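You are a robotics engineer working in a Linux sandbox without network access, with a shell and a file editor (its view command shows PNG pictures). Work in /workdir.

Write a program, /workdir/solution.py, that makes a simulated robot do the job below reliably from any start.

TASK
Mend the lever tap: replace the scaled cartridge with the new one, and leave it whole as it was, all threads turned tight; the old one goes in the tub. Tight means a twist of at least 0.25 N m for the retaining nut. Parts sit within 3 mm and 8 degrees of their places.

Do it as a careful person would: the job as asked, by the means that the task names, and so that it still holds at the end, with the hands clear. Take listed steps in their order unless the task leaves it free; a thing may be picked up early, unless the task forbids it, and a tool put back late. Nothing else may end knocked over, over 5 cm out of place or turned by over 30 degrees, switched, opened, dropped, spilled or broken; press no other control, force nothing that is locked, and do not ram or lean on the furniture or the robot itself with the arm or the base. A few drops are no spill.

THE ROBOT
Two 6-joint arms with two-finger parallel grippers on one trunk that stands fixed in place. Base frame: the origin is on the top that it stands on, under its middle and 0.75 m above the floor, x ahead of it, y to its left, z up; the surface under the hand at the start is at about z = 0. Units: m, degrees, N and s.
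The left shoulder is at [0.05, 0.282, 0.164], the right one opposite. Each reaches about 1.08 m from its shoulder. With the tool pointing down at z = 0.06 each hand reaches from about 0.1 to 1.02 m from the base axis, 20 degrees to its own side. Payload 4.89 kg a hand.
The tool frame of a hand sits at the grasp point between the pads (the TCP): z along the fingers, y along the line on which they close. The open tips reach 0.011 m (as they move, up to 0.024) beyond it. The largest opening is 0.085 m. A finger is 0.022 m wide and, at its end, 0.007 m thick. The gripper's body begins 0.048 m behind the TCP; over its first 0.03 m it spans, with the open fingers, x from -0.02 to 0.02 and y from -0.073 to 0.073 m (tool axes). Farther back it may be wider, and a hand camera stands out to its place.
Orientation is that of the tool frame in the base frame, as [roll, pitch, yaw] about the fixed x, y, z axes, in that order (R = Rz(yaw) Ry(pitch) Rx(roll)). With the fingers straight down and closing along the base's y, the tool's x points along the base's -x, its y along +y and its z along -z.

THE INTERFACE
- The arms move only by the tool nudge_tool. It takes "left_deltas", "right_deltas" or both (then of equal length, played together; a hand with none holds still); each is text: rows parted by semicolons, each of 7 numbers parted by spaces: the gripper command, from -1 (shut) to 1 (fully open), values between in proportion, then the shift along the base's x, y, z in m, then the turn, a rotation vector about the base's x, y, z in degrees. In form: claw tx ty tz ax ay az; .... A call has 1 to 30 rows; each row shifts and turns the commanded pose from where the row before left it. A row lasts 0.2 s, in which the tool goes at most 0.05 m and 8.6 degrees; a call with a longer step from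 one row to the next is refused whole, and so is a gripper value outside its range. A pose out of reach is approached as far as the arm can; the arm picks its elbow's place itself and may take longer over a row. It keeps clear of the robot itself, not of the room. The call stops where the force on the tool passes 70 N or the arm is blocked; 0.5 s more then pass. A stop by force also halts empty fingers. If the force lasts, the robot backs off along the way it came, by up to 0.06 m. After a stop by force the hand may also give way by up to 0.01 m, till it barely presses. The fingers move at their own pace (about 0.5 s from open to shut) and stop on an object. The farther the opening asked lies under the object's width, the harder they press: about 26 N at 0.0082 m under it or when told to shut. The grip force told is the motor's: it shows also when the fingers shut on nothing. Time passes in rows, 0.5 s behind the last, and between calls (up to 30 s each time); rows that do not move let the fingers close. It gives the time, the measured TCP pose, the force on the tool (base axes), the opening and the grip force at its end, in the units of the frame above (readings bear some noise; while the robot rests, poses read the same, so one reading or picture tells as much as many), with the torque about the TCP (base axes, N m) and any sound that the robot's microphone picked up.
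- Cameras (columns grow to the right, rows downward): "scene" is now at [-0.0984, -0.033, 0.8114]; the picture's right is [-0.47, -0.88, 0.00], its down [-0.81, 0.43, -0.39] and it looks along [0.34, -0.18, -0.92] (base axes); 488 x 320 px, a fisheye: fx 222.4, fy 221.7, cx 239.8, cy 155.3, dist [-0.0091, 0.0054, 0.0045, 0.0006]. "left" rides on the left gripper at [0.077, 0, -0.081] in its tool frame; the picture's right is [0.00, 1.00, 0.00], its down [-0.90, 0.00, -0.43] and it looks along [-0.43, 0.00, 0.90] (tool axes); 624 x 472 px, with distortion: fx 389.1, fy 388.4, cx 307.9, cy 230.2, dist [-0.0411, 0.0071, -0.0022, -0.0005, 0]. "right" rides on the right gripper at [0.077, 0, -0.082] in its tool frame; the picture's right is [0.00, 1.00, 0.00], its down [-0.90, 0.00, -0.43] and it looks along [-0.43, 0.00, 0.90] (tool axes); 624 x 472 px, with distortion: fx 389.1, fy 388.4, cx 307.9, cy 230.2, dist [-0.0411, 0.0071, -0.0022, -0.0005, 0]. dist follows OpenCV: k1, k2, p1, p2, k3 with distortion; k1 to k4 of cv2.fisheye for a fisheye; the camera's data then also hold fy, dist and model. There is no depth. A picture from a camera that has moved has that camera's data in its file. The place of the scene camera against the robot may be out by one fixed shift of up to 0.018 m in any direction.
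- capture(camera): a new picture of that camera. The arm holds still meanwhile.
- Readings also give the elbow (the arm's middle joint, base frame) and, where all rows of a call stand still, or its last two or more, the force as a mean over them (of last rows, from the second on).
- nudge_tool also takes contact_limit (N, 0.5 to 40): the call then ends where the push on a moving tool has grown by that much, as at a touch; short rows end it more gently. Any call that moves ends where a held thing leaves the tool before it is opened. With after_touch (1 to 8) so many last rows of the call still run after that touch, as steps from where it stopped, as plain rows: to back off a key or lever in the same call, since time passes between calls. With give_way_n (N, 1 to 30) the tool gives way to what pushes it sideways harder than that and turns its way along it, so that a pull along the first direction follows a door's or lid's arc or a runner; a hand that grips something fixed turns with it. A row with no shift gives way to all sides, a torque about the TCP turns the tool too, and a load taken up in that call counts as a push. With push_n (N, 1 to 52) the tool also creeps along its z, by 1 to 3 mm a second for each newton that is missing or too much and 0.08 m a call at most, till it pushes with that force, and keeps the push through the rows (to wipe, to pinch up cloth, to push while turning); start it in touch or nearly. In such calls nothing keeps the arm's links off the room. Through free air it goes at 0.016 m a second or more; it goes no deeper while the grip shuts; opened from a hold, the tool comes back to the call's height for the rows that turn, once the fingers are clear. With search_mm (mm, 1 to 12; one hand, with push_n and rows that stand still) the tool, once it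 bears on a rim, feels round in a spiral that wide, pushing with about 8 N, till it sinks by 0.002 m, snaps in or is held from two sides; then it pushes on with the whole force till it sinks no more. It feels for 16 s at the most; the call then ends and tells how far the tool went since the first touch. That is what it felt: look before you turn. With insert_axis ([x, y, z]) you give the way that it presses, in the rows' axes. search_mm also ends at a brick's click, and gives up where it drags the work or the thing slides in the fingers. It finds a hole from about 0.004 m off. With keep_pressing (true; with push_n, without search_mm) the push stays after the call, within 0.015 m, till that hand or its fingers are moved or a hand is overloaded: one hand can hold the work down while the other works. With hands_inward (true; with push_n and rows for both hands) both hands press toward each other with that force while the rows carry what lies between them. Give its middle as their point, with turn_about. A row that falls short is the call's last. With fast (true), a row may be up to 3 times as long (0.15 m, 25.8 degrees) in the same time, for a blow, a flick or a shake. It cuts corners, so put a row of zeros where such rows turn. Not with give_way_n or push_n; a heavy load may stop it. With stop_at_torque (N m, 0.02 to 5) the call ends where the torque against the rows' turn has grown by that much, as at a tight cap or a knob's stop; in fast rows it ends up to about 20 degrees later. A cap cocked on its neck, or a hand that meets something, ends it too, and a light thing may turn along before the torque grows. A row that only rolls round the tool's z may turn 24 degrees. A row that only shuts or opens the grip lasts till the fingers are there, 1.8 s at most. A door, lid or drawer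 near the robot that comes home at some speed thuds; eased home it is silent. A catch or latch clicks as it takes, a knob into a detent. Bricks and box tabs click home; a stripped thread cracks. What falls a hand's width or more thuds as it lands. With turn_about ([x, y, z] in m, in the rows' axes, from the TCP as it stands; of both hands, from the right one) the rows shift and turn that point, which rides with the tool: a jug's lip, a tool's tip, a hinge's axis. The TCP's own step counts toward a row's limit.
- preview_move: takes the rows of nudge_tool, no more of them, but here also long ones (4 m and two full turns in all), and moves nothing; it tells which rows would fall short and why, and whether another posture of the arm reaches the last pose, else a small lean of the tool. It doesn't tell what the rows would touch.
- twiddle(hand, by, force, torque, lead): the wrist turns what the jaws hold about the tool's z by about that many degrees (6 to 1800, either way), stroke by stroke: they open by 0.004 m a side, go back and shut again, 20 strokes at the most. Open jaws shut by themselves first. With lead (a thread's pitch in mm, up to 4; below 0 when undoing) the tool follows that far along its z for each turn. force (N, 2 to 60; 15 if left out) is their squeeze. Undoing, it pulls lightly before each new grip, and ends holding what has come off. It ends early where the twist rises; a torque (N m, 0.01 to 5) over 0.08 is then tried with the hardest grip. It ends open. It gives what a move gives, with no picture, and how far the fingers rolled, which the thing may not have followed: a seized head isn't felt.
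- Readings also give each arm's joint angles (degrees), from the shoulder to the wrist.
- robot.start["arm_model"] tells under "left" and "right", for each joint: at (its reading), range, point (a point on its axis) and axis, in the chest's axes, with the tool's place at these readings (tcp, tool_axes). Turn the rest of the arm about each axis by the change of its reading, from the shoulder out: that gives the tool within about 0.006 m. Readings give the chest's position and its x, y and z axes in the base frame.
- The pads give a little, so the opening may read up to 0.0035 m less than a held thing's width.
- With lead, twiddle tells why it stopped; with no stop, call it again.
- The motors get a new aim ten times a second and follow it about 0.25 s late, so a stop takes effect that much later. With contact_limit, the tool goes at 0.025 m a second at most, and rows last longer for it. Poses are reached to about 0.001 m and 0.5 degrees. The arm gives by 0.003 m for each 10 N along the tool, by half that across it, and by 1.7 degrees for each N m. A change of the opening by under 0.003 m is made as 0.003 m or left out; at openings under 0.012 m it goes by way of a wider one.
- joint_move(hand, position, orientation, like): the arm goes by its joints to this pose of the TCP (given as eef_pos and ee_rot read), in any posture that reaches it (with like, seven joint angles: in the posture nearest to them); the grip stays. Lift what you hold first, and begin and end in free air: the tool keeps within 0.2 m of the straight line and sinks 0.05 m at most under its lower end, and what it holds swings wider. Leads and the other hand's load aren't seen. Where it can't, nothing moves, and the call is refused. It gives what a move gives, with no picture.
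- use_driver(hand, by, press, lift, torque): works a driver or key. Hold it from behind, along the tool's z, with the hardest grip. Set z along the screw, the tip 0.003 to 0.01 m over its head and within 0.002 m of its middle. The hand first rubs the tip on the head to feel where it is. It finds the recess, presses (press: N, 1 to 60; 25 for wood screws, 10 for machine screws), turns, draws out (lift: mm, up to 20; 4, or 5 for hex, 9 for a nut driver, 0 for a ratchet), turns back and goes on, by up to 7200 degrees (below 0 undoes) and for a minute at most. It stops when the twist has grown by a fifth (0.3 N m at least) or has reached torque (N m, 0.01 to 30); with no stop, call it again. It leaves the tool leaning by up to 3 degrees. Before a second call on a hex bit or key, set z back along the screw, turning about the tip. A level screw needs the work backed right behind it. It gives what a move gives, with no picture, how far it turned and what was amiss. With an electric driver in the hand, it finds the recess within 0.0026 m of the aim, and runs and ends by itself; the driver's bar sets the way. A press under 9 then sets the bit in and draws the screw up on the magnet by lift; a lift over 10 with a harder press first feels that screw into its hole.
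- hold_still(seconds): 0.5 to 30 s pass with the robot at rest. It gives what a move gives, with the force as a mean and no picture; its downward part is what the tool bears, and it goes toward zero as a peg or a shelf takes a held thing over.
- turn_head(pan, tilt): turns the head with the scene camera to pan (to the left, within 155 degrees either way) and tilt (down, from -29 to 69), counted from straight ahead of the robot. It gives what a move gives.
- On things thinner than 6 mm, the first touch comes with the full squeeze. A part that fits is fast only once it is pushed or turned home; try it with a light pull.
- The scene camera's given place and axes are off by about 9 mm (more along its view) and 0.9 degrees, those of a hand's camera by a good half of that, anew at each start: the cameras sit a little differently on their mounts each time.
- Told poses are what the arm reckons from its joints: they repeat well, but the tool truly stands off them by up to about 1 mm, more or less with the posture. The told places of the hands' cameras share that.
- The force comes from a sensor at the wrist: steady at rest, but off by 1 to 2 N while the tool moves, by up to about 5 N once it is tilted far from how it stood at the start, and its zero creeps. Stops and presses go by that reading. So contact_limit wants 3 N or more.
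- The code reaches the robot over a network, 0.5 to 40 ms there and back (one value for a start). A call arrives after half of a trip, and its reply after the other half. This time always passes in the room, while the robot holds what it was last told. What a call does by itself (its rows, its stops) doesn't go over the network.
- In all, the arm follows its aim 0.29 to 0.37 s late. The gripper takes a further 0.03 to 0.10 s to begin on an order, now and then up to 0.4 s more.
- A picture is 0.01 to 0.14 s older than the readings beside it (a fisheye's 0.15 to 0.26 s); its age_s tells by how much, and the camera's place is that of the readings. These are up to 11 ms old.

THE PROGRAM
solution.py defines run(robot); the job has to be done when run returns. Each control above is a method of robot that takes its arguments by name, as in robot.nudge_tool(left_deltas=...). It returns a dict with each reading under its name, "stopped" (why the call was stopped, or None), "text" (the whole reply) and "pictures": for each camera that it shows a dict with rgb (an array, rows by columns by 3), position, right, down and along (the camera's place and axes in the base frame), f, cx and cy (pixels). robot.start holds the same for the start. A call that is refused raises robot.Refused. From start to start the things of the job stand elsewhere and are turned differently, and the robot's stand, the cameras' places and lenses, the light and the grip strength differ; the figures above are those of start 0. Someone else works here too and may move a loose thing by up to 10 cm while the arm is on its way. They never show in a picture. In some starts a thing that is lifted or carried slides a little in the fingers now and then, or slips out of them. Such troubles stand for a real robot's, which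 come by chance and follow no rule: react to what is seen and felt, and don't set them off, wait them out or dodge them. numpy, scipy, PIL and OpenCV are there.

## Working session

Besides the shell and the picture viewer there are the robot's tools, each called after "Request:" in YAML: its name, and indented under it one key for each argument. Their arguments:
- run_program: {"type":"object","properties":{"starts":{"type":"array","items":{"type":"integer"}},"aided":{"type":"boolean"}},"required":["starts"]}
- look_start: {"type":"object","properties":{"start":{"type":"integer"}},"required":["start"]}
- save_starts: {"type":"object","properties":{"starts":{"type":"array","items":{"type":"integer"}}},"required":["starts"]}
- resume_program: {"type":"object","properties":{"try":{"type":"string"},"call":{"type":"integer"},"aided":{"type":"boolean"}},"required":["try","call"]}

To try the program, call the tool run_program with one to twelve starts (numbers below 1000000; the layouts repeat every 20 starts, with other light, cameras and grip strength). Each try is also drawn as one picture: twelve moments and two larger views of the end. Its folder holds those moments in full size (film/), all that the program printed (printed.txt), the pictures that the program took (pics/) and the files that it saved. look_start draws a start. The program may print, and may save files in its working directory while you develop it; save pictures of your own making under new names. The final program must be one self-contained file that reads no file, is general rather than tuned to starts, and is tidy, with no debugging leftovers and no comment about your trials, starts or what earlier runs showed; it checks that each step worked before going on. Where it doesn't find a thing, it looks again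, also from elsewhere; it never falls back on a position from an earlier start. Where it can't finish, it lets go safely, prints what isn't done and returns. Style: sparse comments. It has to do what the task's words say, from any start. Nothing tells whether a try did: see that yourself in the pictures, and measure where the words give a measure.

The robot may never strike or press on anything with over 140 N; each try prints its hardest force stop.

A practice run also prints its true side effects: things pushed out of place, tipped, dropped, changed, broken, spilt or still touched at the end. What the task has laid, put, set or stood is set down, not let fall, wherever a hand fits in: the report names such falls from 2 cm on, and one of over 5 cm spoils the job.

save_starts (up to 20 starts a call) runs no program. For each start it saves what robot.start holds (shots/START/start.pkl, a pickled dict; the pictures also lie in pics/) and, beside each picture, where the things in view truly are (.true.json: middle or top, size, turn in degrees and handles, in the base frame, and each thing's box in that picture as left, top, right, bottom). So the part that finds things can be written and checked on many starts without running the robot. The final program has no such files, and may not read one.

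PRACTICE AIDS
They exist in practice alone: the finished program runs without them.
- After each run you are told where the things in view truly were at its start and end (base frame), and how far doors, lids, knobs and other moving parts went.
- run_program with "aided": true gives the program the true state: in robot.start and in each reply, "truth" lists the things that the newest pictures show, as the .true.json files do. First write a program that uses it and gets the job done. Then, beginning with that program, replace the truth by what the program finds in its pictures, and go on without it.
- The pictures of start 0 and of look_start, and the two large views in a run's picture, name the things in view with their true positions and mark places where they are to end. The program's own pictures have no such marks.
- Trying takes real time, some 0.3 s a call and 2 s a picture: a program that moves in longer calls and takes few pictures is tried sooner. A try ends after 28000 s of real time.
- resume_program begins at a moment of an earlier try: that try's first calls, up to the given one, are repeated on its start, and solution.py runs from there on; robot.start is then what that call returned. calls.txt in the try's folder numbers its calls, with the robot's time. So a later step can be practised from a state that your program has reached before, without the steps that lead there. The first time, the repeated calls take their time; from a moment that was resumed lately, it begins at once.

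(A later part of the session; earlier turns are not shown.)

Request:
run_program:
  starts: [142,143,144,145,146,147,148,149,150,151,152,153]
  aided: true

```text
start 142: the program ran to its end; ended at 496 s after 362 calls; force stops 0; side effects: none; picture: runs/020_start142/film.png
truly, at the start (base frame, m): new cartridge middle [0.216, 0.147, 0.041], turned 96.0 degrees; shroud middle [0.26, 0.02, 0.094], turned -90.0 degrees; tap lever middle [0.229, 0.02, 0.124], turned -90.0 degrees; scrap tray top [0.22, -0.145, 0.009], turned -90.0 degrees; dry dropping middle [0.503, 0.297, 0.386], turned -90.0 degrees; bottle seat middle [0.613, 0.396, 0.353], turned -92.0 degrees; blue cold water paddle middle [0.45, 0.348, 0.2], turned to -0.0 degrees (shut 0.0, open 20.0); leaflet middle [0.552, -0.224, 0.133], turned -90.0 degrees; water dispenser middle [0.59, 0.397, 0.193], turned -92.0 degrees; red hot water paddle middle [0.454, 0.451, 0.2], turned to -0.0 degrees (shut 0.0, open 20.0); drip tray grille middle [0.482, 0.401, 0.028], turned -92.0 degrees; drip tray middle [0.482, 0.401, 0.019], turned -92.0 degrees; grey and yellow cloth middle [0.573, 0.123, 0.011], its own corners [[0.491, 0.19, 0.003], [0.442, 0.195, 0.003], [0.55, 0.228, 0.003], [0.482, 0.155, 0.008]], 32% lying open; tub middle [0.22, -0.145, 0.02], turned -90.0 degrees
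truly, at the end (base frame, m): new cartridge middle [0.258, 0.02, 0.089], turned -89.0 degrees; thrust ring middle [0.344, 0.079, 0.008], turned -91.0 degrees; retaining nut middle [0.366, 0.169, 0.017], turned 141.0 degrees; shroud middle [0.37, -0.106, 0.02], turned -90.0 degrees; tap lever middle [0.341, -0.197, 0.02], turned -89.0 degrees; scaled cartridge middle [0.225, -0.124, 0.045], turned -90.0 degrees; scrap tray top [0.22, -0.145, 0.009], turned -90.0 degrees; lever tap middle [0.236, 0.02, 0.048], turned -90.0 degrees; lever tap kit board middle [0.285, 0.02, 0.003], turned -90.0 degrees; dry dropping middle [0.503, 0.297, 0.386], turned -90.0 degrees; tub middle [0.22, -0.145, 0.02], turned -90.0 degrees; blue cold water paddle middle [0.45, 0.348, 0.2], turned to -0.0 degrees (shut 0.0, open 20.0); leaflet middle [0.552, -0.224, 0.133], turned -90.0 degrees; grey and yellow cloth middle [0.573, 0.123, 0.011], its own corners [[0.491, 0.19, 0.003], [0.442, 0.195, 0.003], [0.55, 0.228, 0.003], [0.482, 0.155, 0.008]], 32% lying open
truly, parts that move: blue cold water paddle turns from 0 (shut) to 20 (open) degrees: -0 at the start, -0 to -0 on the way, -0 at the end; red hot water paddle turns from 0 (shut) to 20 (open) degrees: -0 at the start, -0 to -0 on the way, -0 at the end
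Trying again: practice drop
Trying again: practice drop
Trying again: practice drop
Trying again: the fingers do not fit round the thrust ring
Trying again: the fingers do not fit round the thrust ring
Trying again: the fingers do not fit round the thrust ring
Trying again: the fingers do not fit round the thrust ring
Stopped: the fingers do not fit round the thrust ring. Not done: fit the thrust ring, fit the retaining nut, fit the shroud, fit the lever.

start 143: the program ran to its end; ended at 559 s after 380 calls; force stops 0; side effects: none; picture: runs/020_start143/film.png
truly, at the start (base frame, m): new cartridge middle [0.144, 0.155, 0.041], turned 145.0 degrees; shroud middle [0.21, 0.02, 0.094], turned -90.0 degrees; tap lever middle [0.179, 0.02, 0.124], turned -90.0 degrees; scrap tray top [0.17, -0.145, 0.009], turned -90.0 degrees; dry dropping middle [0.452, 0.297, 0.386], turned -90.0 degrees; bottle seat middle [0.563, 0.396, 0.353], turned -92.0 degrees; water dispenser middle [0.54, 0.397, 0.193], turned -92.0 degrees; blue cold water paddle middle [0.4, 0.348, 0.2], turned to -0.0 degrees (shut 0.0, open 20.0); red hot water paddle middle [0.404, 0.451, 0.2], turned to -0.0 degrees (shut 0.0, open 20.0); leaflet middle [0.51, -0.24, 0.133], turned -90.0 degrees; drip tray grille middle [0.432, 0.402, 0.028], turned -92.0 degrees; drip tray middle [0.432, 0.402, 0.019], turned -92.0 degrees; grey and yellow cloth middle [0.523, 0.123, 0.011], its own corners [[0.441, 0.19, 0.003], [0.392, 0.195, 0.003], [0.5, 0.228, 0.003], [0.432, 0.155, 0.008]], 32% lying open
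truly, at the end (base frame, m): new cartridge middle [0.208, 0.02, 0.089], turned -90.0 degrees; thrust ring middle [0.297, 0.084, 0.008], turned 93.0 degrees; retaining nut middle [0.315, 0.17, 0.017], turned 120.0 degrees; shroud middle [0.321, -0.105, 0.02], turned -90.0 degrees; tap lever middle [0.295, -0.195, 0.02], turned -91.0 degrees; scaled cartridge middle [0.176, -0.123, 0.045], turned -91.0 degrees; scrap tray top [0.17, -0.145, 0.009], turned -90.0 degrees; lever tap middle [0.185, 0.02, 0.048], turned -90.0 degrees; lever tap kit board middle [0.235, 0.02, 0.003], turned -90.0 degrees; dry dropping middle [0.452, 0.297, 0.386], turned -90.0 degrees; tub middle [0.17, -0.145, 0.02], turned -90.0 degrees; blue cold water paddle middle [0.4, 0.348, 0.2], turned to -0.0 degrees (shut 0.0, open 20.0); grey and yellow cloth middle [0.523, 0.123, 0.011], its own corners [[0.441, 0.19, 0.003], [0.392, 0.195, 0.003], [0.5, 0.228, 0.003], [0.432, 0.155, 0.008]], 32% lying open; leaflet middle [0.51, -0.24, 0.133], turned -90.0 degrees
truly, parts that move: blue cold water paddle turns from 0 (shut) to 20 (open) degrees: -0 at the start, -0 to -0 on the way, -0 at the end; red hot water paddle turns from 0 (shut) to 20 (open) degrees: -0 at the start, -0 to -0 on the way, -0 at the end; left window handle turns from 0 (shut) to 90 (open) degrees: 0 at the start, 0 to 0 on the way, 0 at the end
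Trying again: practice drop
Trying again: stopped in row 5 (right hand): the held thing left the tool; the commanded pose is now the measured one
Trying again: the fingers do not fit round the thrust ring
Trying again: the fingers missed their hold
Trying again: the fingers do not fit round the thrust ring
Trying again: the fingers do not fit round the thrust ring
Stopped: practice drop. Not done: fit the thrust ring, fit the retaining nut, fit the shroud, fit the lever.

start 144: the program ran to its end; ended at 160 s after 127 calls; force stops 0; side effects: none; picture: runs/020_start144/film.png
truly, at the start (base frame, m): new cartridge middle [0.177, 0.197, 0.041], turned -1.0 degrees; shroud middle [0.26, 0.02, 0.094], turned -90.0 degrees; tap lever middle [0.229, 0.02, 0.124], turned -90.0 degrees; scrap tray top [0.22, -0.145, 0.009], turned -90.0 degrees; blue cold water paddle middle [0.45, 0.348, 0.2], turned to -0.0 degrees (shut 0.0, open 20.0); bottle seat middle [0.613, 0.396, 0.353], turned -92.0 degrees; red hot water paddle middle [0.454, 0.451, 0.2], turned to -0.0 degrees (shut 0.0, open 20.0); water dispenser middle [0.59, 0.397, 0.193], turned -92.0 degrees; leaflet middle [0.573, -0.223, 0.133], turned -95.0 degrees; grey and yellow cloth middle [0.573, 0.123, 0.011], its own corners [[0.491, 0.19, 0.003], [0.442, 0.195, 0.003], [0.55, 0.228, 0.003], [0.482, 0.155, 0.008]], 32% lying open; drip tray grille middle [0.482, 0.401, 0.028], turned -92.0 degrees; drip tray middle [0.482, 0.401, 0.019], turned -92.0 degrees; lever tap middle [0.236, 0.02, 0.048], turned -90.0 degrees; lever tap kit board middle [0.285, 0.02, 0.003], turned -90.0 degrees
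truly, at the end (base frame, m): new cartridge middle [0.177, 0.197, 0.041], turned -1.0 degrees; shroud middle [0.26, 0.02, 0.094], turned -90.0 degrees; tap lever middle [0.11, -0.229, 0.011], turned -158.0 degrees; scaled cartridge middle [0.258, 0.02, 0.089], turned -90.0 degrees; scrap tray top [0.22, -0.145, 0.009], turned -90.0 degrees; lever tap middle [0.236, 0.02, 0.048], turned -90.0 degrees; lever tap kit board middle [0.285, 0.02, 0.003], turned -90.0 degrees; tub middle [0.22, -0.145, 0.02], turned -90.0 degrees; blue cold water paddle middle [0.45, 0.348, 0.2], turned to -0.0 degrees (shut 0.0, open 20.0); grey and yellow cloth middle [0.573, 0.123, 0.011], its own corners [[0.491, 0.19, 0.003], [0.442, 0.195, 0.003], [0.55, 0.228, 0.003], [0.482, 0.155, 0.008]], 32% lying open; leaflet middle [0.573, -0.223, 0.133], turned -95.0 degrees
truly, parts that move: blue cold water paddle turns from 0 (shut) to 20 (open) degrees: -0 at the start, -0 to -0 on the way, -0 at the end; red hot water paddle turns from 0 (shut) to 20 (open) degrees: -0 at the start, -0 to -0 on the way, -0 at the end
Trying again: practice drop
Trying again: the lever is not to be found
Trying again: the hand fell short of its aim
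Trying again: the hand fell short of its aim
Trying again: the hand fell short of its aim
Stopped: the hand fell short of its aim. Not done: take off the lever, take off the shroud, take off the retaining nut, take off the thrust ring, put the scaled cartridge in the tub, fit the new cartridge, fit the thrust ring, fit the retaining nut, fit the shroud, fit the lever.

start 145: the program ran to its end; ended at 1188 s after 739 calls; force stops 0; side effects: none; picture: runs/020_start145/film.png
truly, at the start (base frame, m): new cartridge middle [0.17, 0.249, 0.041], turned -173.0 degrees; shroud middle [0.26, 0.12, 0.094], turned -90.0 degrees; tap lever middle [0.23, 0.12, 0.124], turned -90.0 degrees; scrap tray top [0.22, -0.045, 0.009], turned -90.0 degrees; red hot water paddle middle [0.454, 0.551, 0.2], turned to -0.0 degrees (shut 0.0, open 20.0); blue cold water paddle middle [0.45, 0.448, 0.2], turned to -0.0 degrees (shut 0.0, open 20.0); bottle seat middle [0.613, 0.496, 0.353], turned -92.0 degrees; water dispenser middle [0.59, 0.497, 0.193], turned -92.0 degrees; drip tray grille middle [0.482, 0.501, 0.028], turned -92.0 degrees; drip tray middle [0.482, 0.501, 0.019], turned -92.0 degrees; leaflet middle [0.559, -0.087, 0.133], turned -100.0 degrees; lever tap middle [0.236, 0.12, 0.048], turned -90.0 degrees; lever tap kit board middle [0.285, 0.12, 0.003], turned -90.0 degrees; tub middle [0.22, -0.045, 0.02], turned -90.0 degrees; grey and yellow cloth middle [0.573, 0.223, 0.011], its own corners [[0.491, 0.29, 0.003], [0.442, 0.295, 0.003], [0.55, 0.328, 0.003], [0.482, 0.255, 0.008]], 32% lying open
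truly, at the end (base frame, m): shroud middle [0.26, 0.12, 0.094], turned -89.0 degrees; tap lever middle [0.23, 0.12, 0.124], turned -91.0 degrees; scaled cartridge middle [0.228, -0.023, 0.045], turned -90.0 degrees; scrap tray top [0.22, -0.045, 0.009], turned -90.0 degrees; lever tap middle [0.236, 0.12, 0.048], turned -90.0 degrees; lever tap kit board middle [0.285, 0.12, 0.003], turned -90.0 degrees; tub middle [0.22, -0.045, 0.02], turned -90.0 degrees; blue cold water paddle middle [0.45, 0.448, 0.2], turned to -0.0 degrees (shut 0.0, open 20.0); leaflet middle [0.559, -0.087, 0.133], turned -100.0 degrees; grey and yellow cloth middle [0.573, 0.223, 0.011], its own corners [[0.491, 0.29, 0.003], [0.442, 0.295, 0.003], [0.55, 0.328, 0.003], [0.482, 0.255, 0.008]], 32% lying open
truly, parts that move: red hot water paddle turns from 0 (shut) to 20 (open) degrees: -0 at the start, -0 to -0 on the way, -0 at the end; blue cold water paddle turns from 0 (shut) to 20 (open) degrees: -0 at the start, -0 to -0 on the way, -0 at the end
Trying again: practice drop
Trying again: there is no room for the arm
While letting go: there is no room for the arm
While letting go: there is no room for the arm
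While letting go: there is no room for the arm
Trying again: practice drop
Trying again: practice drop
Trying again: practice drop
Trying again: practice drop
Trying again: stopped in row 16 (right hand): the held thing left the tool; the commanded pose is now the measured one
Trying again: the shroud does not go on
Trying again: practice drop
Trying again: there is no room for the arm
While letting go: there is no room for the arm
While letting go: there is no room for the arm
While letting go: there is no room for the arm
The tap is mended and the scaled cartridge is in the tub.

start 146: the program ran to its end; ended at 273 s after 198 calls; force stops 0; side effects: none; picture: runs/020_start146/film.png
truly, at the start (base frame, m): new cartridge middle [0.136, 0.17, 0.041], turned 124.0 degrees; shroud middle [0.21, 0.02, 0.094], turned -90.0 degrees; tap lever middle [0.179, 0.02, 0.124], turned -90.0 degrees; scrap tray top [0.17, -0.145, 0.009], turned -90.0 degrees; blue cold water paddle middle [0.4, 0.348, 0.2], turned to -0.0 degrees (shut 0.0, open 20.0); bottle seat middle [0.563, 0.396, 0.353], turned -92.0 degrees; leaflet middle [0.527, -0.238, 0.133], turned -88.0 degrees; water dispenser middle [0.54, 0.397, 0.193], turned -92.0 degrees; red hot water paddle middle [0.404, 0.451, 0.2], turned to -0.0 degrees (shut 0.0, open 20.0); grey and yellow cloth middle [0.523, 0.123, 0.011], its own corners [[0.441, 0.19, 0.003], [0.392, 0.195, 0.003], [0.5, 0.228, 0.003], [0.432, 0.155, 0.008]], 32% lying open; drip tray grille middle [0.432, 0.402, 0.028], turned -92.0 degrees; drip tray middle [0.432, 0.402, 0.019], turned -92.0 degrees; dispenser cord middle [0.63, -0.277, -0.073]; lever tap middle [0.185, 0.02, 0.048], turned -90.0 degrees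; lever tap kit board middle [0.235, 0.02, 0.003], turned -90.0 degrees
truly, at the end (base frame, m): new cartridge middle [0.136, 0.17, 0.041], turned 124.0 degrees; shroud middle [0.21, 0.02, 0.094], turned -90.0 degrees; tap lever middle [0.086, -0.017, 0.013], turned 41.0 degrees; scaled cartridge middle [0.208, 0.02, 0.089], turned -90.0 degrees; scrap tray top [0.17, -0.145, 0.009], turned -90.0 degrees; lever tap middle [0.185, 0.02, 0.048], turned -90.0 degrees; lever tap kit board middle [0.235, 0.02, 0.003], turned -90.0 degrees; tub middle [0.17, -0.145, 0.02], turned -90.0 degrees; blue cold water paddle middle [0.4, 0.348, 0.2], turned to -0.0 degrees (shut 0.0, open 20.0); grey and yellow cloth middle [0.523, 0.123, 0.011], its own corners [[0.441, 0.19, 0.003], [0.392, 0.195, 0.003], [0.5, 0.228, 0.003], [0.432, 0.155, 0.008]], 32% lying open
truly, parts that move: blue cold water paddle turns from 0 (shut) to 20 (open) degrees: -0 at the start, -0 to -0 on the way, -0 at the end; red hot water paddle turns from 0 (shut) to 20 (open) degrees: -0 at the start, -0 to -0 on the way, -0 at the end
Trying again: practice drop
Trying again: the lever is not to be found
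Trying again: the lever is not to be found
Trying again: the lever is not to be found
Trying again: the lever is not to be found
Stopped: the lever is not to be found. Not done: take off the lever, take off the shroud, take off the retaining nut, take off the thrust ring, put the scaled cartridge in the tub, fit the new cartridge, fit the thrust ring, fit the retaining nut, fit the shroud, fit the lever.

start 147: the program ran to its end; ended at 504 s after 368 calls; force stops 0; side effects: none; picture: runs/020_start147/film.png
truly, at the start (base frame, m): new cartridge middle [0.134, 0.159, 0.041], turned 81.0 degrees; shroud middle [0.21, 0.02, 0.094], turned -90.0 degrees; tap lever middle [0.179, 0.02, 0.124], turned -90.0 degrees; scrap tray top [0.17, -0.145, 0.009], turned -90.0 degrees; blue cold water paddle middle [0.4, 0.348, 0.2], turned to -0.0 degrees (shut 0.0, open 20.0); leaflet middle [0.553, -0.184, 0.133], turned -94.0 degrees; red hot water paddle middle [0.404, 0.451, 0.2], turned to -0.0 degrees (shut 0.0, open 20.0); bottle seat middle [0.563, 0.396, 0.353], turned -92.0 degrees; water dispenser middle [0.54, 0.397, 0.193], turned -92.0 degrees; lever tap middle [0.186, 0.02, 0.048], turned -90.0 degrees; grey and yellow cloth middle [0.523, 0.123, 0.011], its own corners [[0.441, 0.19, 0.003], [0.392, 0.195, 0.003], [0.5, 0.228, 0.003], [0.432, 0.155, 0.008]], 32% lying open; drip tray grille middle [0.432, 0.401, 0.028], turned -92.0 degrees; lever tap kit board middle [0.235, 0.02, 0.003], turned -90.0 degrees; drip tray middle [0.432, 0.401, 0.019], turned -92.0 degrees
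truly, at the end (base frame, m): shroud middle [0.21, 0.02, 0.094], turned -89.0 degrees; tap lever middle [0.179, 0.02, 0.124], turned -89.0 degrees; scaled cartridge middle [0.176, -0.124, 0.045], turned -90.0 degrees; scrap tray top [0.17, -0.145, 0.009], turned -90.0 degrees; lever tap middle [0.185, 0.02, 0.048], turned -90.0 degrees; lever tap kit board middle [0.235, 0.02, 0.003], turned -90.0 degrees; tub middle [0.17, -0.145, 0.02], turned -90.0 degrees; blue cold water paddle middle [0.4, 0.348, 0.2], turned to -0.0 degrees (shut 0.0, open 20.0); grey and yellow cloth middle [0.523, 0.123, 0.011], its own corners [[0.441, 0.19, 0.003], [0.392, 0.195, 0.003], [0.5, 0.228, 0.003], [0.432, 0.155, 0.008]], 32% lying open; leaflet middle [0.553, -0.184, 0.133], turned -94.0 degrees
truly, parts that move: blue cold water paddle turns from 0 (shut) to 20 (open) degrees: -0 at the start, -0 to -0 on the way, -0 at the end; red hot water paddle turns from 0 (shut) to 20 (open) degrees: -0 at the start, -0 to -0 on the way, -0 at the end
Trying again: practice drop
The tap is mended and the scaled cartridge is in the tub.

start 148: the program ran to its end; ended at 690 s after 455 calls; force stops 0; side effects: none; picture: runs/020_start148/film.png
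truly, at the start (base frame, m): new cartridge middle [0.262, 0.184, 0.041], turned -46.0 degrees; shroud middle [0.26, 0.02, 0.094], turned -90.0 degrees; tap lever middle [0.229, 0.02, 0.124], turned -90.0 degrees; scrap tray top [0.22, -0.145, 0.009], turned -90.0 degrees; blue cold water paddle middle [0.45, 0.348, 0.2], turned to -0.0 degrees (shut 0.0, open 20.0); red hot water paddle middle [0.454, 0.451, 0.2], turned to -0.0 degrees (shut 0.0, open 20.0); bottle seat middle [0.613, 0.396, 0.353], turned -92.0 degrees; water dispenser middle [0.59, 0.397, 0.193], turned -92.0 degrees; leaflet middle [0.573, -0.258, 0.133], turned -85.0 degrees; drip tray grille middle [0.482, 0.401, 0.028], turned -92.0 degrees; drip tray middle [0.482, 0.401, 0.019], turned -92.0 degrees; grey and yellow cloth middle [0.573, 0.123, 0.011], its own corners [[0.491, 0.19, 0.003], [0.442, 0.195, 0.003], [0.55, 0.228, 0.003], [0.482, 0.155, 0.008]], 32% lying open; lever tap middle [0.236, 0.02, 0.048], turned -90.0 degrees; lever tap kit board middle [0.285, 0.02, 0.003], turned -90.0 degrees
truly, at the end (base frame, m): new cartridge middle [0.258, 0.021, 0.089], turned -91.0 degrees; shroud middle [0.26, 0.02, 0.094], turned -90.0 degrees; tap lever middle [0.23, 0.021, 0.124], turned -90.0 degrees; scaled cartridge middle [0.227, -0.122, 0.045], turned -91.0 degrees; scrap tray top [0.22, -0.145, 0.009], turned -90.0 degrees; lever tap middle [0.236, 0.02, 0.048], turned -90.0 degrees; lever tap kit board middle [0.285, 0.02, 0.003], turned -90.0 degrees; tub middle [0.22, -0.145, 0.02], turned -90.0 degrees; blue cold water paddle middle [0.45, 0.348, 0.2], turned to -0.0 degrees (shut 0.0, open 20.0); grey and yellow cloth middle [0.573, 0.123, 0.011], its own corners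 [[0.491, 0.19, 0.003], [0.442, 0.195, 0.003], [0.55, 0.228, 0.003], [0.482, 0.155, 0.008]], 32% lying open
truly, parts that move: blue cold water paddle turns from 0 (shut) to 20 (open) degrees: -0 at the start, -0 to -0 on the way, -0 at the end; red hot water paddle turns from 0 (shut) to 20 (open) degrees: -0 at the start, -0 to -0 on the way, -0 at the end
Trying again: practice drop
Trying again: practice drop
Trying again: practice drop
The tap is mended and the scaled cartridge is in the tub.

start 149: the program ran to its end; ended at 290 s after 188 calls; force stops 0; side effects: none; picture: runs/020_start149/film.png
truly, at the start (base frame, m): new cartridge middle [0.278, 0.13, 0.041], turned 142.0 degrees; shroud middle [0.26, 0.02, 0.094], turned -90.0 degrees; tap lever middle [0.229, 0.02, 0.124], turned -90.0 degrees; scrap tray top [0.22, -0.145, 0.009], turned -90.0 degrees; blue cold water paddle middle [0.45, 0.348, 0.2], turned to -0.0 degrees (shut 0.0, open 20.0); leaflet middle [0.547, -0.234, 0.133], turned -96.0 degrees; bottle seat middle [0.613, 0.396, 0.353], turned -92.0 degrees; red hot water paddle middle [0.454, 0.451, 0.2], turned to -0.0 degrees (shut 0.0, open 20.0); water dispenser middle [0.59, 0.397, 0.193], turned -92.0 degrees; grey and yellow cloth middle [0.573, 0.123, 0.011], its own corners [[0.491, 0.19, 0.003], [0.442, 0.195, 0.003], [0.55, 0.228, 0.003], [0.482, 0.155, 0.008]], 32% lying open; drip tray grille middle [0.482, 0.401, 0.028], turned -92.0 degrees; dispenser cord middle [0.68, -0.277, -0.073]; drip tray middle [0.482, 0.401, 0.019], turned -92.0 degrees; lever tap middle [0.236, 0.02, 0.048], turned -90.0 degrees; lever tap kit board middle [0.285, 0.02, 0.003], turned -90.0 degrees
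truly, at the end (base frame, m): new cartridge middle [0.278, 0.13, 0.041], turned 142.0 degrees; shroud middle [0.26, 0.02, 0.094], turned -90.0 degrees; tap lever middle [0.173, 0.015, 0.087], turned -77.0 degrees; scaled cartridge middle [0.258, 0.02, 0.089], turned -90.0 degrees; scrap tray top [0.22, -0.145, 0.009], turned -90.0 degrees; lever tap middle [0.236, 0.02, 0.048], turned -90.0 degrees; lever tap kit board middle [0.285, 0.02, 0.003], turned -90.0 degrees; tub middle [0.22, -0.145, 0.02], turned -90.0 degrees; blue cold water paddle middle [0.45, 0.348, 0.2], turned to -0.0 degrees (shut 0.0, open 20.0); leaflet middle [0.547, -0.234, 0.133], turned -96.0 degrees; grey and yellow cloth middle [0.573, 0.123, 0.011], its own corners [[0.491, 0.19, 0.003], [0.442, 0.195, 0.003], [0.55, 0.228, 0.003], [0.482, 0.155, 0.008]], 32% lying open
truly, parts that move: blue cold water paddle turns from 0 (shut) to 20 (open) degrees: -0 at the start, -0 to -0 on the way, -0 at the end; red hot water paddle turns from 0 (shut) to 20 (open) degrees: -0 at the start, -0 to -0 on the way, -0 at the end
Trying again: practice drop
Trying again: the hand fell short of its aim
Trying again: the hand fell short of its aim
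Trying again: the hand fell short of its aim
Trying again: the lever is not to be found
Stopped: the lever is not to be found. Not done: take off the lever, take off the shroud, take off the retaining nut, take off the thrust ring, put the scaled cartridge in the tub, fit the new cartridge, fit the thrust ring, fit the retaining nut, fit the shroud, fit the lever.

start 150: the program ran to its end; ended at 638 s after 404 calls; force stops 0; side effects: mix ring on the floor; picture: runs/020_start150/film.png
truly, at the start (base frame, m): new cartridge middle [0.194, 0.156, 0.041], turned -77.0 degrees; shroud middle [0.26, 0.02, 0.094], turned -90.0 degrees; tap lever middle [0.229, 0.02, 0.124], turned -90.0 degrees; scrap tray top [0.22, -0.145, 0.009], turned -90.0 degrees; blue cold water paddle middle [0.45, 0.348, 0.2], turned to -0.0 degrees (shut 0.0, open 20.0); bottle seat middle [0.613, 0.396, 0.353], turned -92.0 degrees; red hot water paddle middle [0.454, 0.451, 0.2], turned to -0.0 degrees (shut 0.0, open 20.0); water dispenser middle [0.59, 0.397, 0.193], turned -92.0 degrees; leaflet middle [0.56, -0.29, 0.133], turned -100.0 degrees; grey and yellow cloth middle [0.573, 0.123, 0.011], its own corners [[0.491, 0.19, 0.003], [0.442, 0.195, 0.003], [0.55, 0.228, 0.003], [0.482, 0.155, 0.008]], 32% lying open; drip tray grille middle [0.482, 0.402, 0.028], turned -92.0 degrees; drip tray middle [0.482, 0.402, 0.019], turned -92.0 degrees; lever tap middle [0.235, 0.02, 0.048], turned -90.0 degrees
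truly, at the end (base frame, m): new cartridge middle [0.194, 0.156, 0.041], turned -77.0 degrees; retaining nut middle [0.365, 0.17, 0.017], turned 142.0 degrees; shroud middle [0.372, -0.105, 0.02], turned -89.0 degrees; tap lever middle [0.346, -0.195, 0.02], turned -90.0 degrees; scaled cartridge middle [0.258, 0.02, 0.089], turned -90.0 degrees; scrap tray top [0.22, -0.145, 0.009], turned -90.0 degrees; lever tap middle [0.236, 0.02, 0.048], turned -90.0 degrees; lever tap kit board middle [0.285, 0.02, 0.003], turned -90.0 degrees; tub middle [0.22, -0.145, 0.02], turned -90.0 degrees; blue cold water paddle middle [0.45, 0.348, 0.2], turned to -0.0 degrees (shut 0.0, open 20.0); grey and yellow cloth middle [0.573, 0.123, 0.011], its own corners [[0.491, 0.19, 0.003], [0.442, 0.195, 0.003], [0.55, 0.228, 0.003], [0.482, 0.155, 0.008]], 32% lying open
truly, parts that move: blue cold water paddle turns from 0 (shut) to 20 (open) degrees: -0 at the start, -0 to -0 on the way, -0 at the end; red hot water paddle turns from 0 (shut) to 20 (open) degrees: -0 at the start, -0 to -0 on the way, -0 at the end
Trying again: practice drop
Trying again: practice drop
Trying again: the thrust ring is not to be found
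Trying again: the thrust ring is not to be found
Trying again: the thrust ring is not to be found
Trying again: the fingers do not fit round the thrust ring
Stopped: the thrust ring is not to be found. Not done: take off the thrust ring, put the scaled cartridge in the tub, fit the new cartridge, fit the thrust ring, fit the retaining nut, fit the shroud, fit the lever.

start 151: the program ran to its end; ended at 1010 s after 638 calls; force stops 0; side effects: none; picture: runs/020_start151/film.png
truly, at the start (base frame, m): new cartridge middle [0.258, 0.123, 0.041], turned -17.0 degrees; shroud middle [0.26, -0.03, 0.094], turned -90.0 degrees; tap lever middle [0.229, -0.03, 0.124], turned -90.0 degrees; scrap tray top [0.22, -0.195, 0.009], turned -90.0 degrees; blue cold water paddle middle [0.45, 0.298, 0.2], turned to -0.0 degrees (shut 0.0, open 20.0); bottle seat middle [0.613, 0.346, 0.353], turned -92.0 degrees; leaflet middle [0.597, -0.286, 0.133], turned -86.0 degrees; red hot water paddle middle [0.454, 0.401, 0.2], turned to -0.0 degrees (shut 0.0, open 20.0); water dispenser middle [0.59, 0.347, 0.193], turned -92.0 degrees; grey and yellow cloth middle [0.573, 0.073, 0.011], its own corners [[0.491, 0.14, 0.003], [0.442, 0.145, 0.003], [0.55, 0.178, 0.003], [0.482, 0.105, 0.008]], 32% lying open; drip tray grille middle [0.482, 0.351, 0.028], turned -92.0 degrees; drip tray middle [0.482, 0.351, 0.019], turned -92.0 degrees; tub middle [0.22, -0.195, 0.02], turned -90.0 degrees; lever tap middle [0.235, -0.03, 0.048], turned -90.0 degrees; lever tap kit board middle [0.285, -0.03, 0.003], turned -90.0 degrees
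truly, at the end (base frame, m): shroud middle [0.261, -0.03, 0.094], turned 6.0 degrees; tap lever middle [0.23, -0.03, 0.124], turned -90.0 degrees; scaled cartridge middle [0.227, -0.173, 0.045], turned -92.0 degrees; scrap tray top [0.22, -0.195, 0.009], turned -90.0 degrees; lever tap middle [0.236, -0.03, 0.048], turned -90.0 degrees; lever tap kit board middle [0.285, -0.03, 0.003], turned -90.0 degrees; tub middle [0.22, -0.195, 0.02], turned -90.0 degrees; blue cold water paddle middle [0.45, 0.298, 0.2], turned to -0.0 degrees (shut 0.0, open 20.0); grey and yellow cloth middle [0.573, 0.073, 0.011], its own corners [[0.491, 0.14, 0.003], [0.442, 0.145, 0.003], [0.55, 0.178, 0.003], [0.482, 0.105, 0.008]], 32% lying open
truly, parts that move: blue cold water paddle turns from 0 (shut) to 20 (open) degrees: -0 at the start, -0 to -0 on the way, -0 at the end; red hot water paddle turns from 0 (shut) to 20 (open) degrees: -0 at the start, -0 to -0 on the way, -0 at the end
Trying again: practice drop
Trying again: the lever found nothing to stand on
Trying again: practice drop
Trying again: practice drop
Trying again: practice drop
Trying again: practice drop
The tap is mended and the scaled cartridge is in the tub.

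start 152: the program ran to its end; ended at 1040 s after 671 calls; force stops 1, the hardest at 70 N; side effects: none; picture: runs/020_start152/film.png
truly, at the start (base frame, m): new cartridge middle [0.206, 0.126, 0.041], turned 174.0 degrees; shroud middle [0.26, 0.02, 0.094], turned -90.0 degrees; tap lever middle [0.229, 0.02, 0.124], turned -90.0 degrees; scrap tray top [0.22, -0.145, 0.009], turned -90.0 degrees; blue cold water paddle middle [0.45, 0.348, 0.2], turned to -0.0 degrees (shut 0.0, open 20.0); bottle seat middle [0.613, 0.396, 0.353], turned -92.0 degrees; red hot water paddle middle [0.454, 0.451, 0.2], turned to -0.0 degrees (shut 0.0, open 20.0); leaflet middle [0.549, -0.208, 0.133], turned -96.0 degrees; water dispenser middle [0.59, 0.397, 0.193], turned -92.0 degrees; drip tray grille middle [0.482, 0.401, 0.028], turned -92.0 degrees; grey and yellow cloth middle [0.573, 0.123, 0.011], its own corners [[0.491, 0.19, 0.003], [0.442, 0.195, 0.003], [0.55, 0.228, 0.003], [0.482, 0.155, 0.008]], 32% lying open; drip tray middle [0.482, 0.401, 0.019], turned -92.0 degrees; lever tap middle [0.236, 0.02, 0.048], turned -90.0 degrees; lever tap kit board middle [0.285, 0.02, 0.003], turned -90.0 degrees
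truly, at the end (base frame, m): shroud middle [0.26, 0.021, 0.094], turned -90.0 degrees; tap lever middle [0.23, 0.021, 0.124], turned -90.0 degrees; scaled cartridge middle [0.225, -0.124, 0.045], turned -90.0 degrees; scrap tray top [0.22, -0.145, 0.009], turned -90.0 degrees; lever tap middle [0.236, 0.021, 0.048], turned -90.0 degrees; lever tap kit board middle [0.285, 0.02, 0.003], turned -90.0 degrees; tub middle [0.22, -0.145, 0.02], turned -90.0 degrees; blue cold water paddle middle [0.45, 0.348, 0.2], turned to -0.0 degrees (shut 0.0, open 20.0); leaflet middle [0.549, -0.208, 0.133], turned -96.0 degrees; grey and yellow cloth middle [0.573, 0.123, 0.011], its own corners [[0.491, 0.19, 0.003], [0.442, 0.195, 0.003], [0.55, 0.228, 0.003], [0.482, 0.155, 0.008]], 32% lying open
truly, parts that move: blue cold water paddle turns from 0 (shut) to 20 (open) degrees: -0 at the start, -0 to -0 on the way, -0 at the end; red hot water paddle turns from 0 (shut) to 20 (open) degrees: -0 at the start, -0 to -0 on the way, -0 at the end
Trying again: practice drop
Trying again: stopped in row 16 (right hand): the force on the tool passed its limit at 70 N (the readings are from after the stop); the commanded pose is now the measured one
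Trying again: practice drop
Trying again: practice drop
Trying again: practice drop
Trying again: practice drop
Trying again: practice drop
The tap is mended and the scaled cartridge is in the tub.

start 153: the program ran to its end; ended at 687 s after 478 calls; force stops 0; side effects: none; picture: runs/020_start153/film.png
truly, at the start (base frame, m): new cartridge middle [0.273, 0.16, 0.041], turned -109.0 degrees; shroud middle [0.26, 0.02, 0.094], turned -90.0 degrees; tap lever middle [0.229, 0.02, 0.124], turned -90.0 degrees; scrap tray top [0.22, -0.145, 0.009], turned -90.0 degrees; dry dropping middle [0.502, 0.297, 0.386], turned -90.0 degrees; bottle seat middle [0.613, 0.396, 0.353], turned -92.0 degrees; blue cold water paddle middle [0.45, 0.348, 0.2], turned to -0.0 degrees (shut 0.0, open 20.0); leaflet middle [0.558, -0.203, 0.133], turned -95.0 degrees; water dispenser middle [0.59, 0.397, 0.193], turned -92.0 degrees; red hot water paddle middle [0.454, 0.451, 0.2], turned to -0.0 degrees (shut 0.0, open 20.0); grey and yellow cloth middle [0.573, 0.123, 0.011], its own corners [[0.491, 0.19, 0.003], [0.442, 0.195, 0.003], [0.55, 0.228, 0.003], [0.482, 0.155, 0.008]], 32% lying open; drip tray grille middle [0.482, 0.402, 0.028], turned -92.0 degrees; drip tray middle [0.482, 0.402, 0.019], turned -92.0 degrees
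truly, at the end (base frame, m): shroud middle [0.259, 0.02, 0.094], turned -95.0 degrees; tap lever middle [0.229, 0.02, 0.124], turned -90.0 degrees; scaled cartridge middle [0.225, -0.124, 0.045], turned -90.0 degrees; scrap tray top [0.22, -0.145, 0.009], turned -90.0 degrees; lever tap middle [0.235, 0.02, 0.048], turned -90.0 degrees; lever tap kit board middle [0.285, 0.02, 0.003], turned -90.0 degrees; dry dropping middle [0.502, 0.297, 0.386], turned -90.0 degrees; tub middle [0.22, -0.145, 0.02], turned -90.0 degrees; blue cold water paddle middle [0.45, 0.348, 0.2], turned to -0.0 degrees (shut 0.0, open 20.0); leaflet middle [0.558, -0.203, 0.133], turned -95.0 degrees; grey and yellow cloth middle [0.573, 0.123, 0.011], its own corners [[0.491, 0.19, 0.003], [0.442, 0.195, 0.003], [0.55, 0.228, 0.003], [0.482, 0.155, 0.008]], 32% lying open
truly, parts that move: blue cold water paddle turns from 0 (shut) to 20 (open) degrees: -0 at the start, -0 to -0 on the way, -0 at the end; red hot water paddle turns from 0 (shut) to 20 (open) degrees: -0 at the start, -0 to -0 on the way, -0 at the end; left window handle turns from 0 (shut) to 90 (open) degrees: 0 at the start, 0 to 0 on the way, 0 at the end
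Trying again: practice drop
Trying again: the fingers missed their hold
Trying again: the fingers met something on the way to the shroud
Trying again: practice drop
Trying again: practice drop
The tap is mended and the scaled cartridge is in the tub.
```

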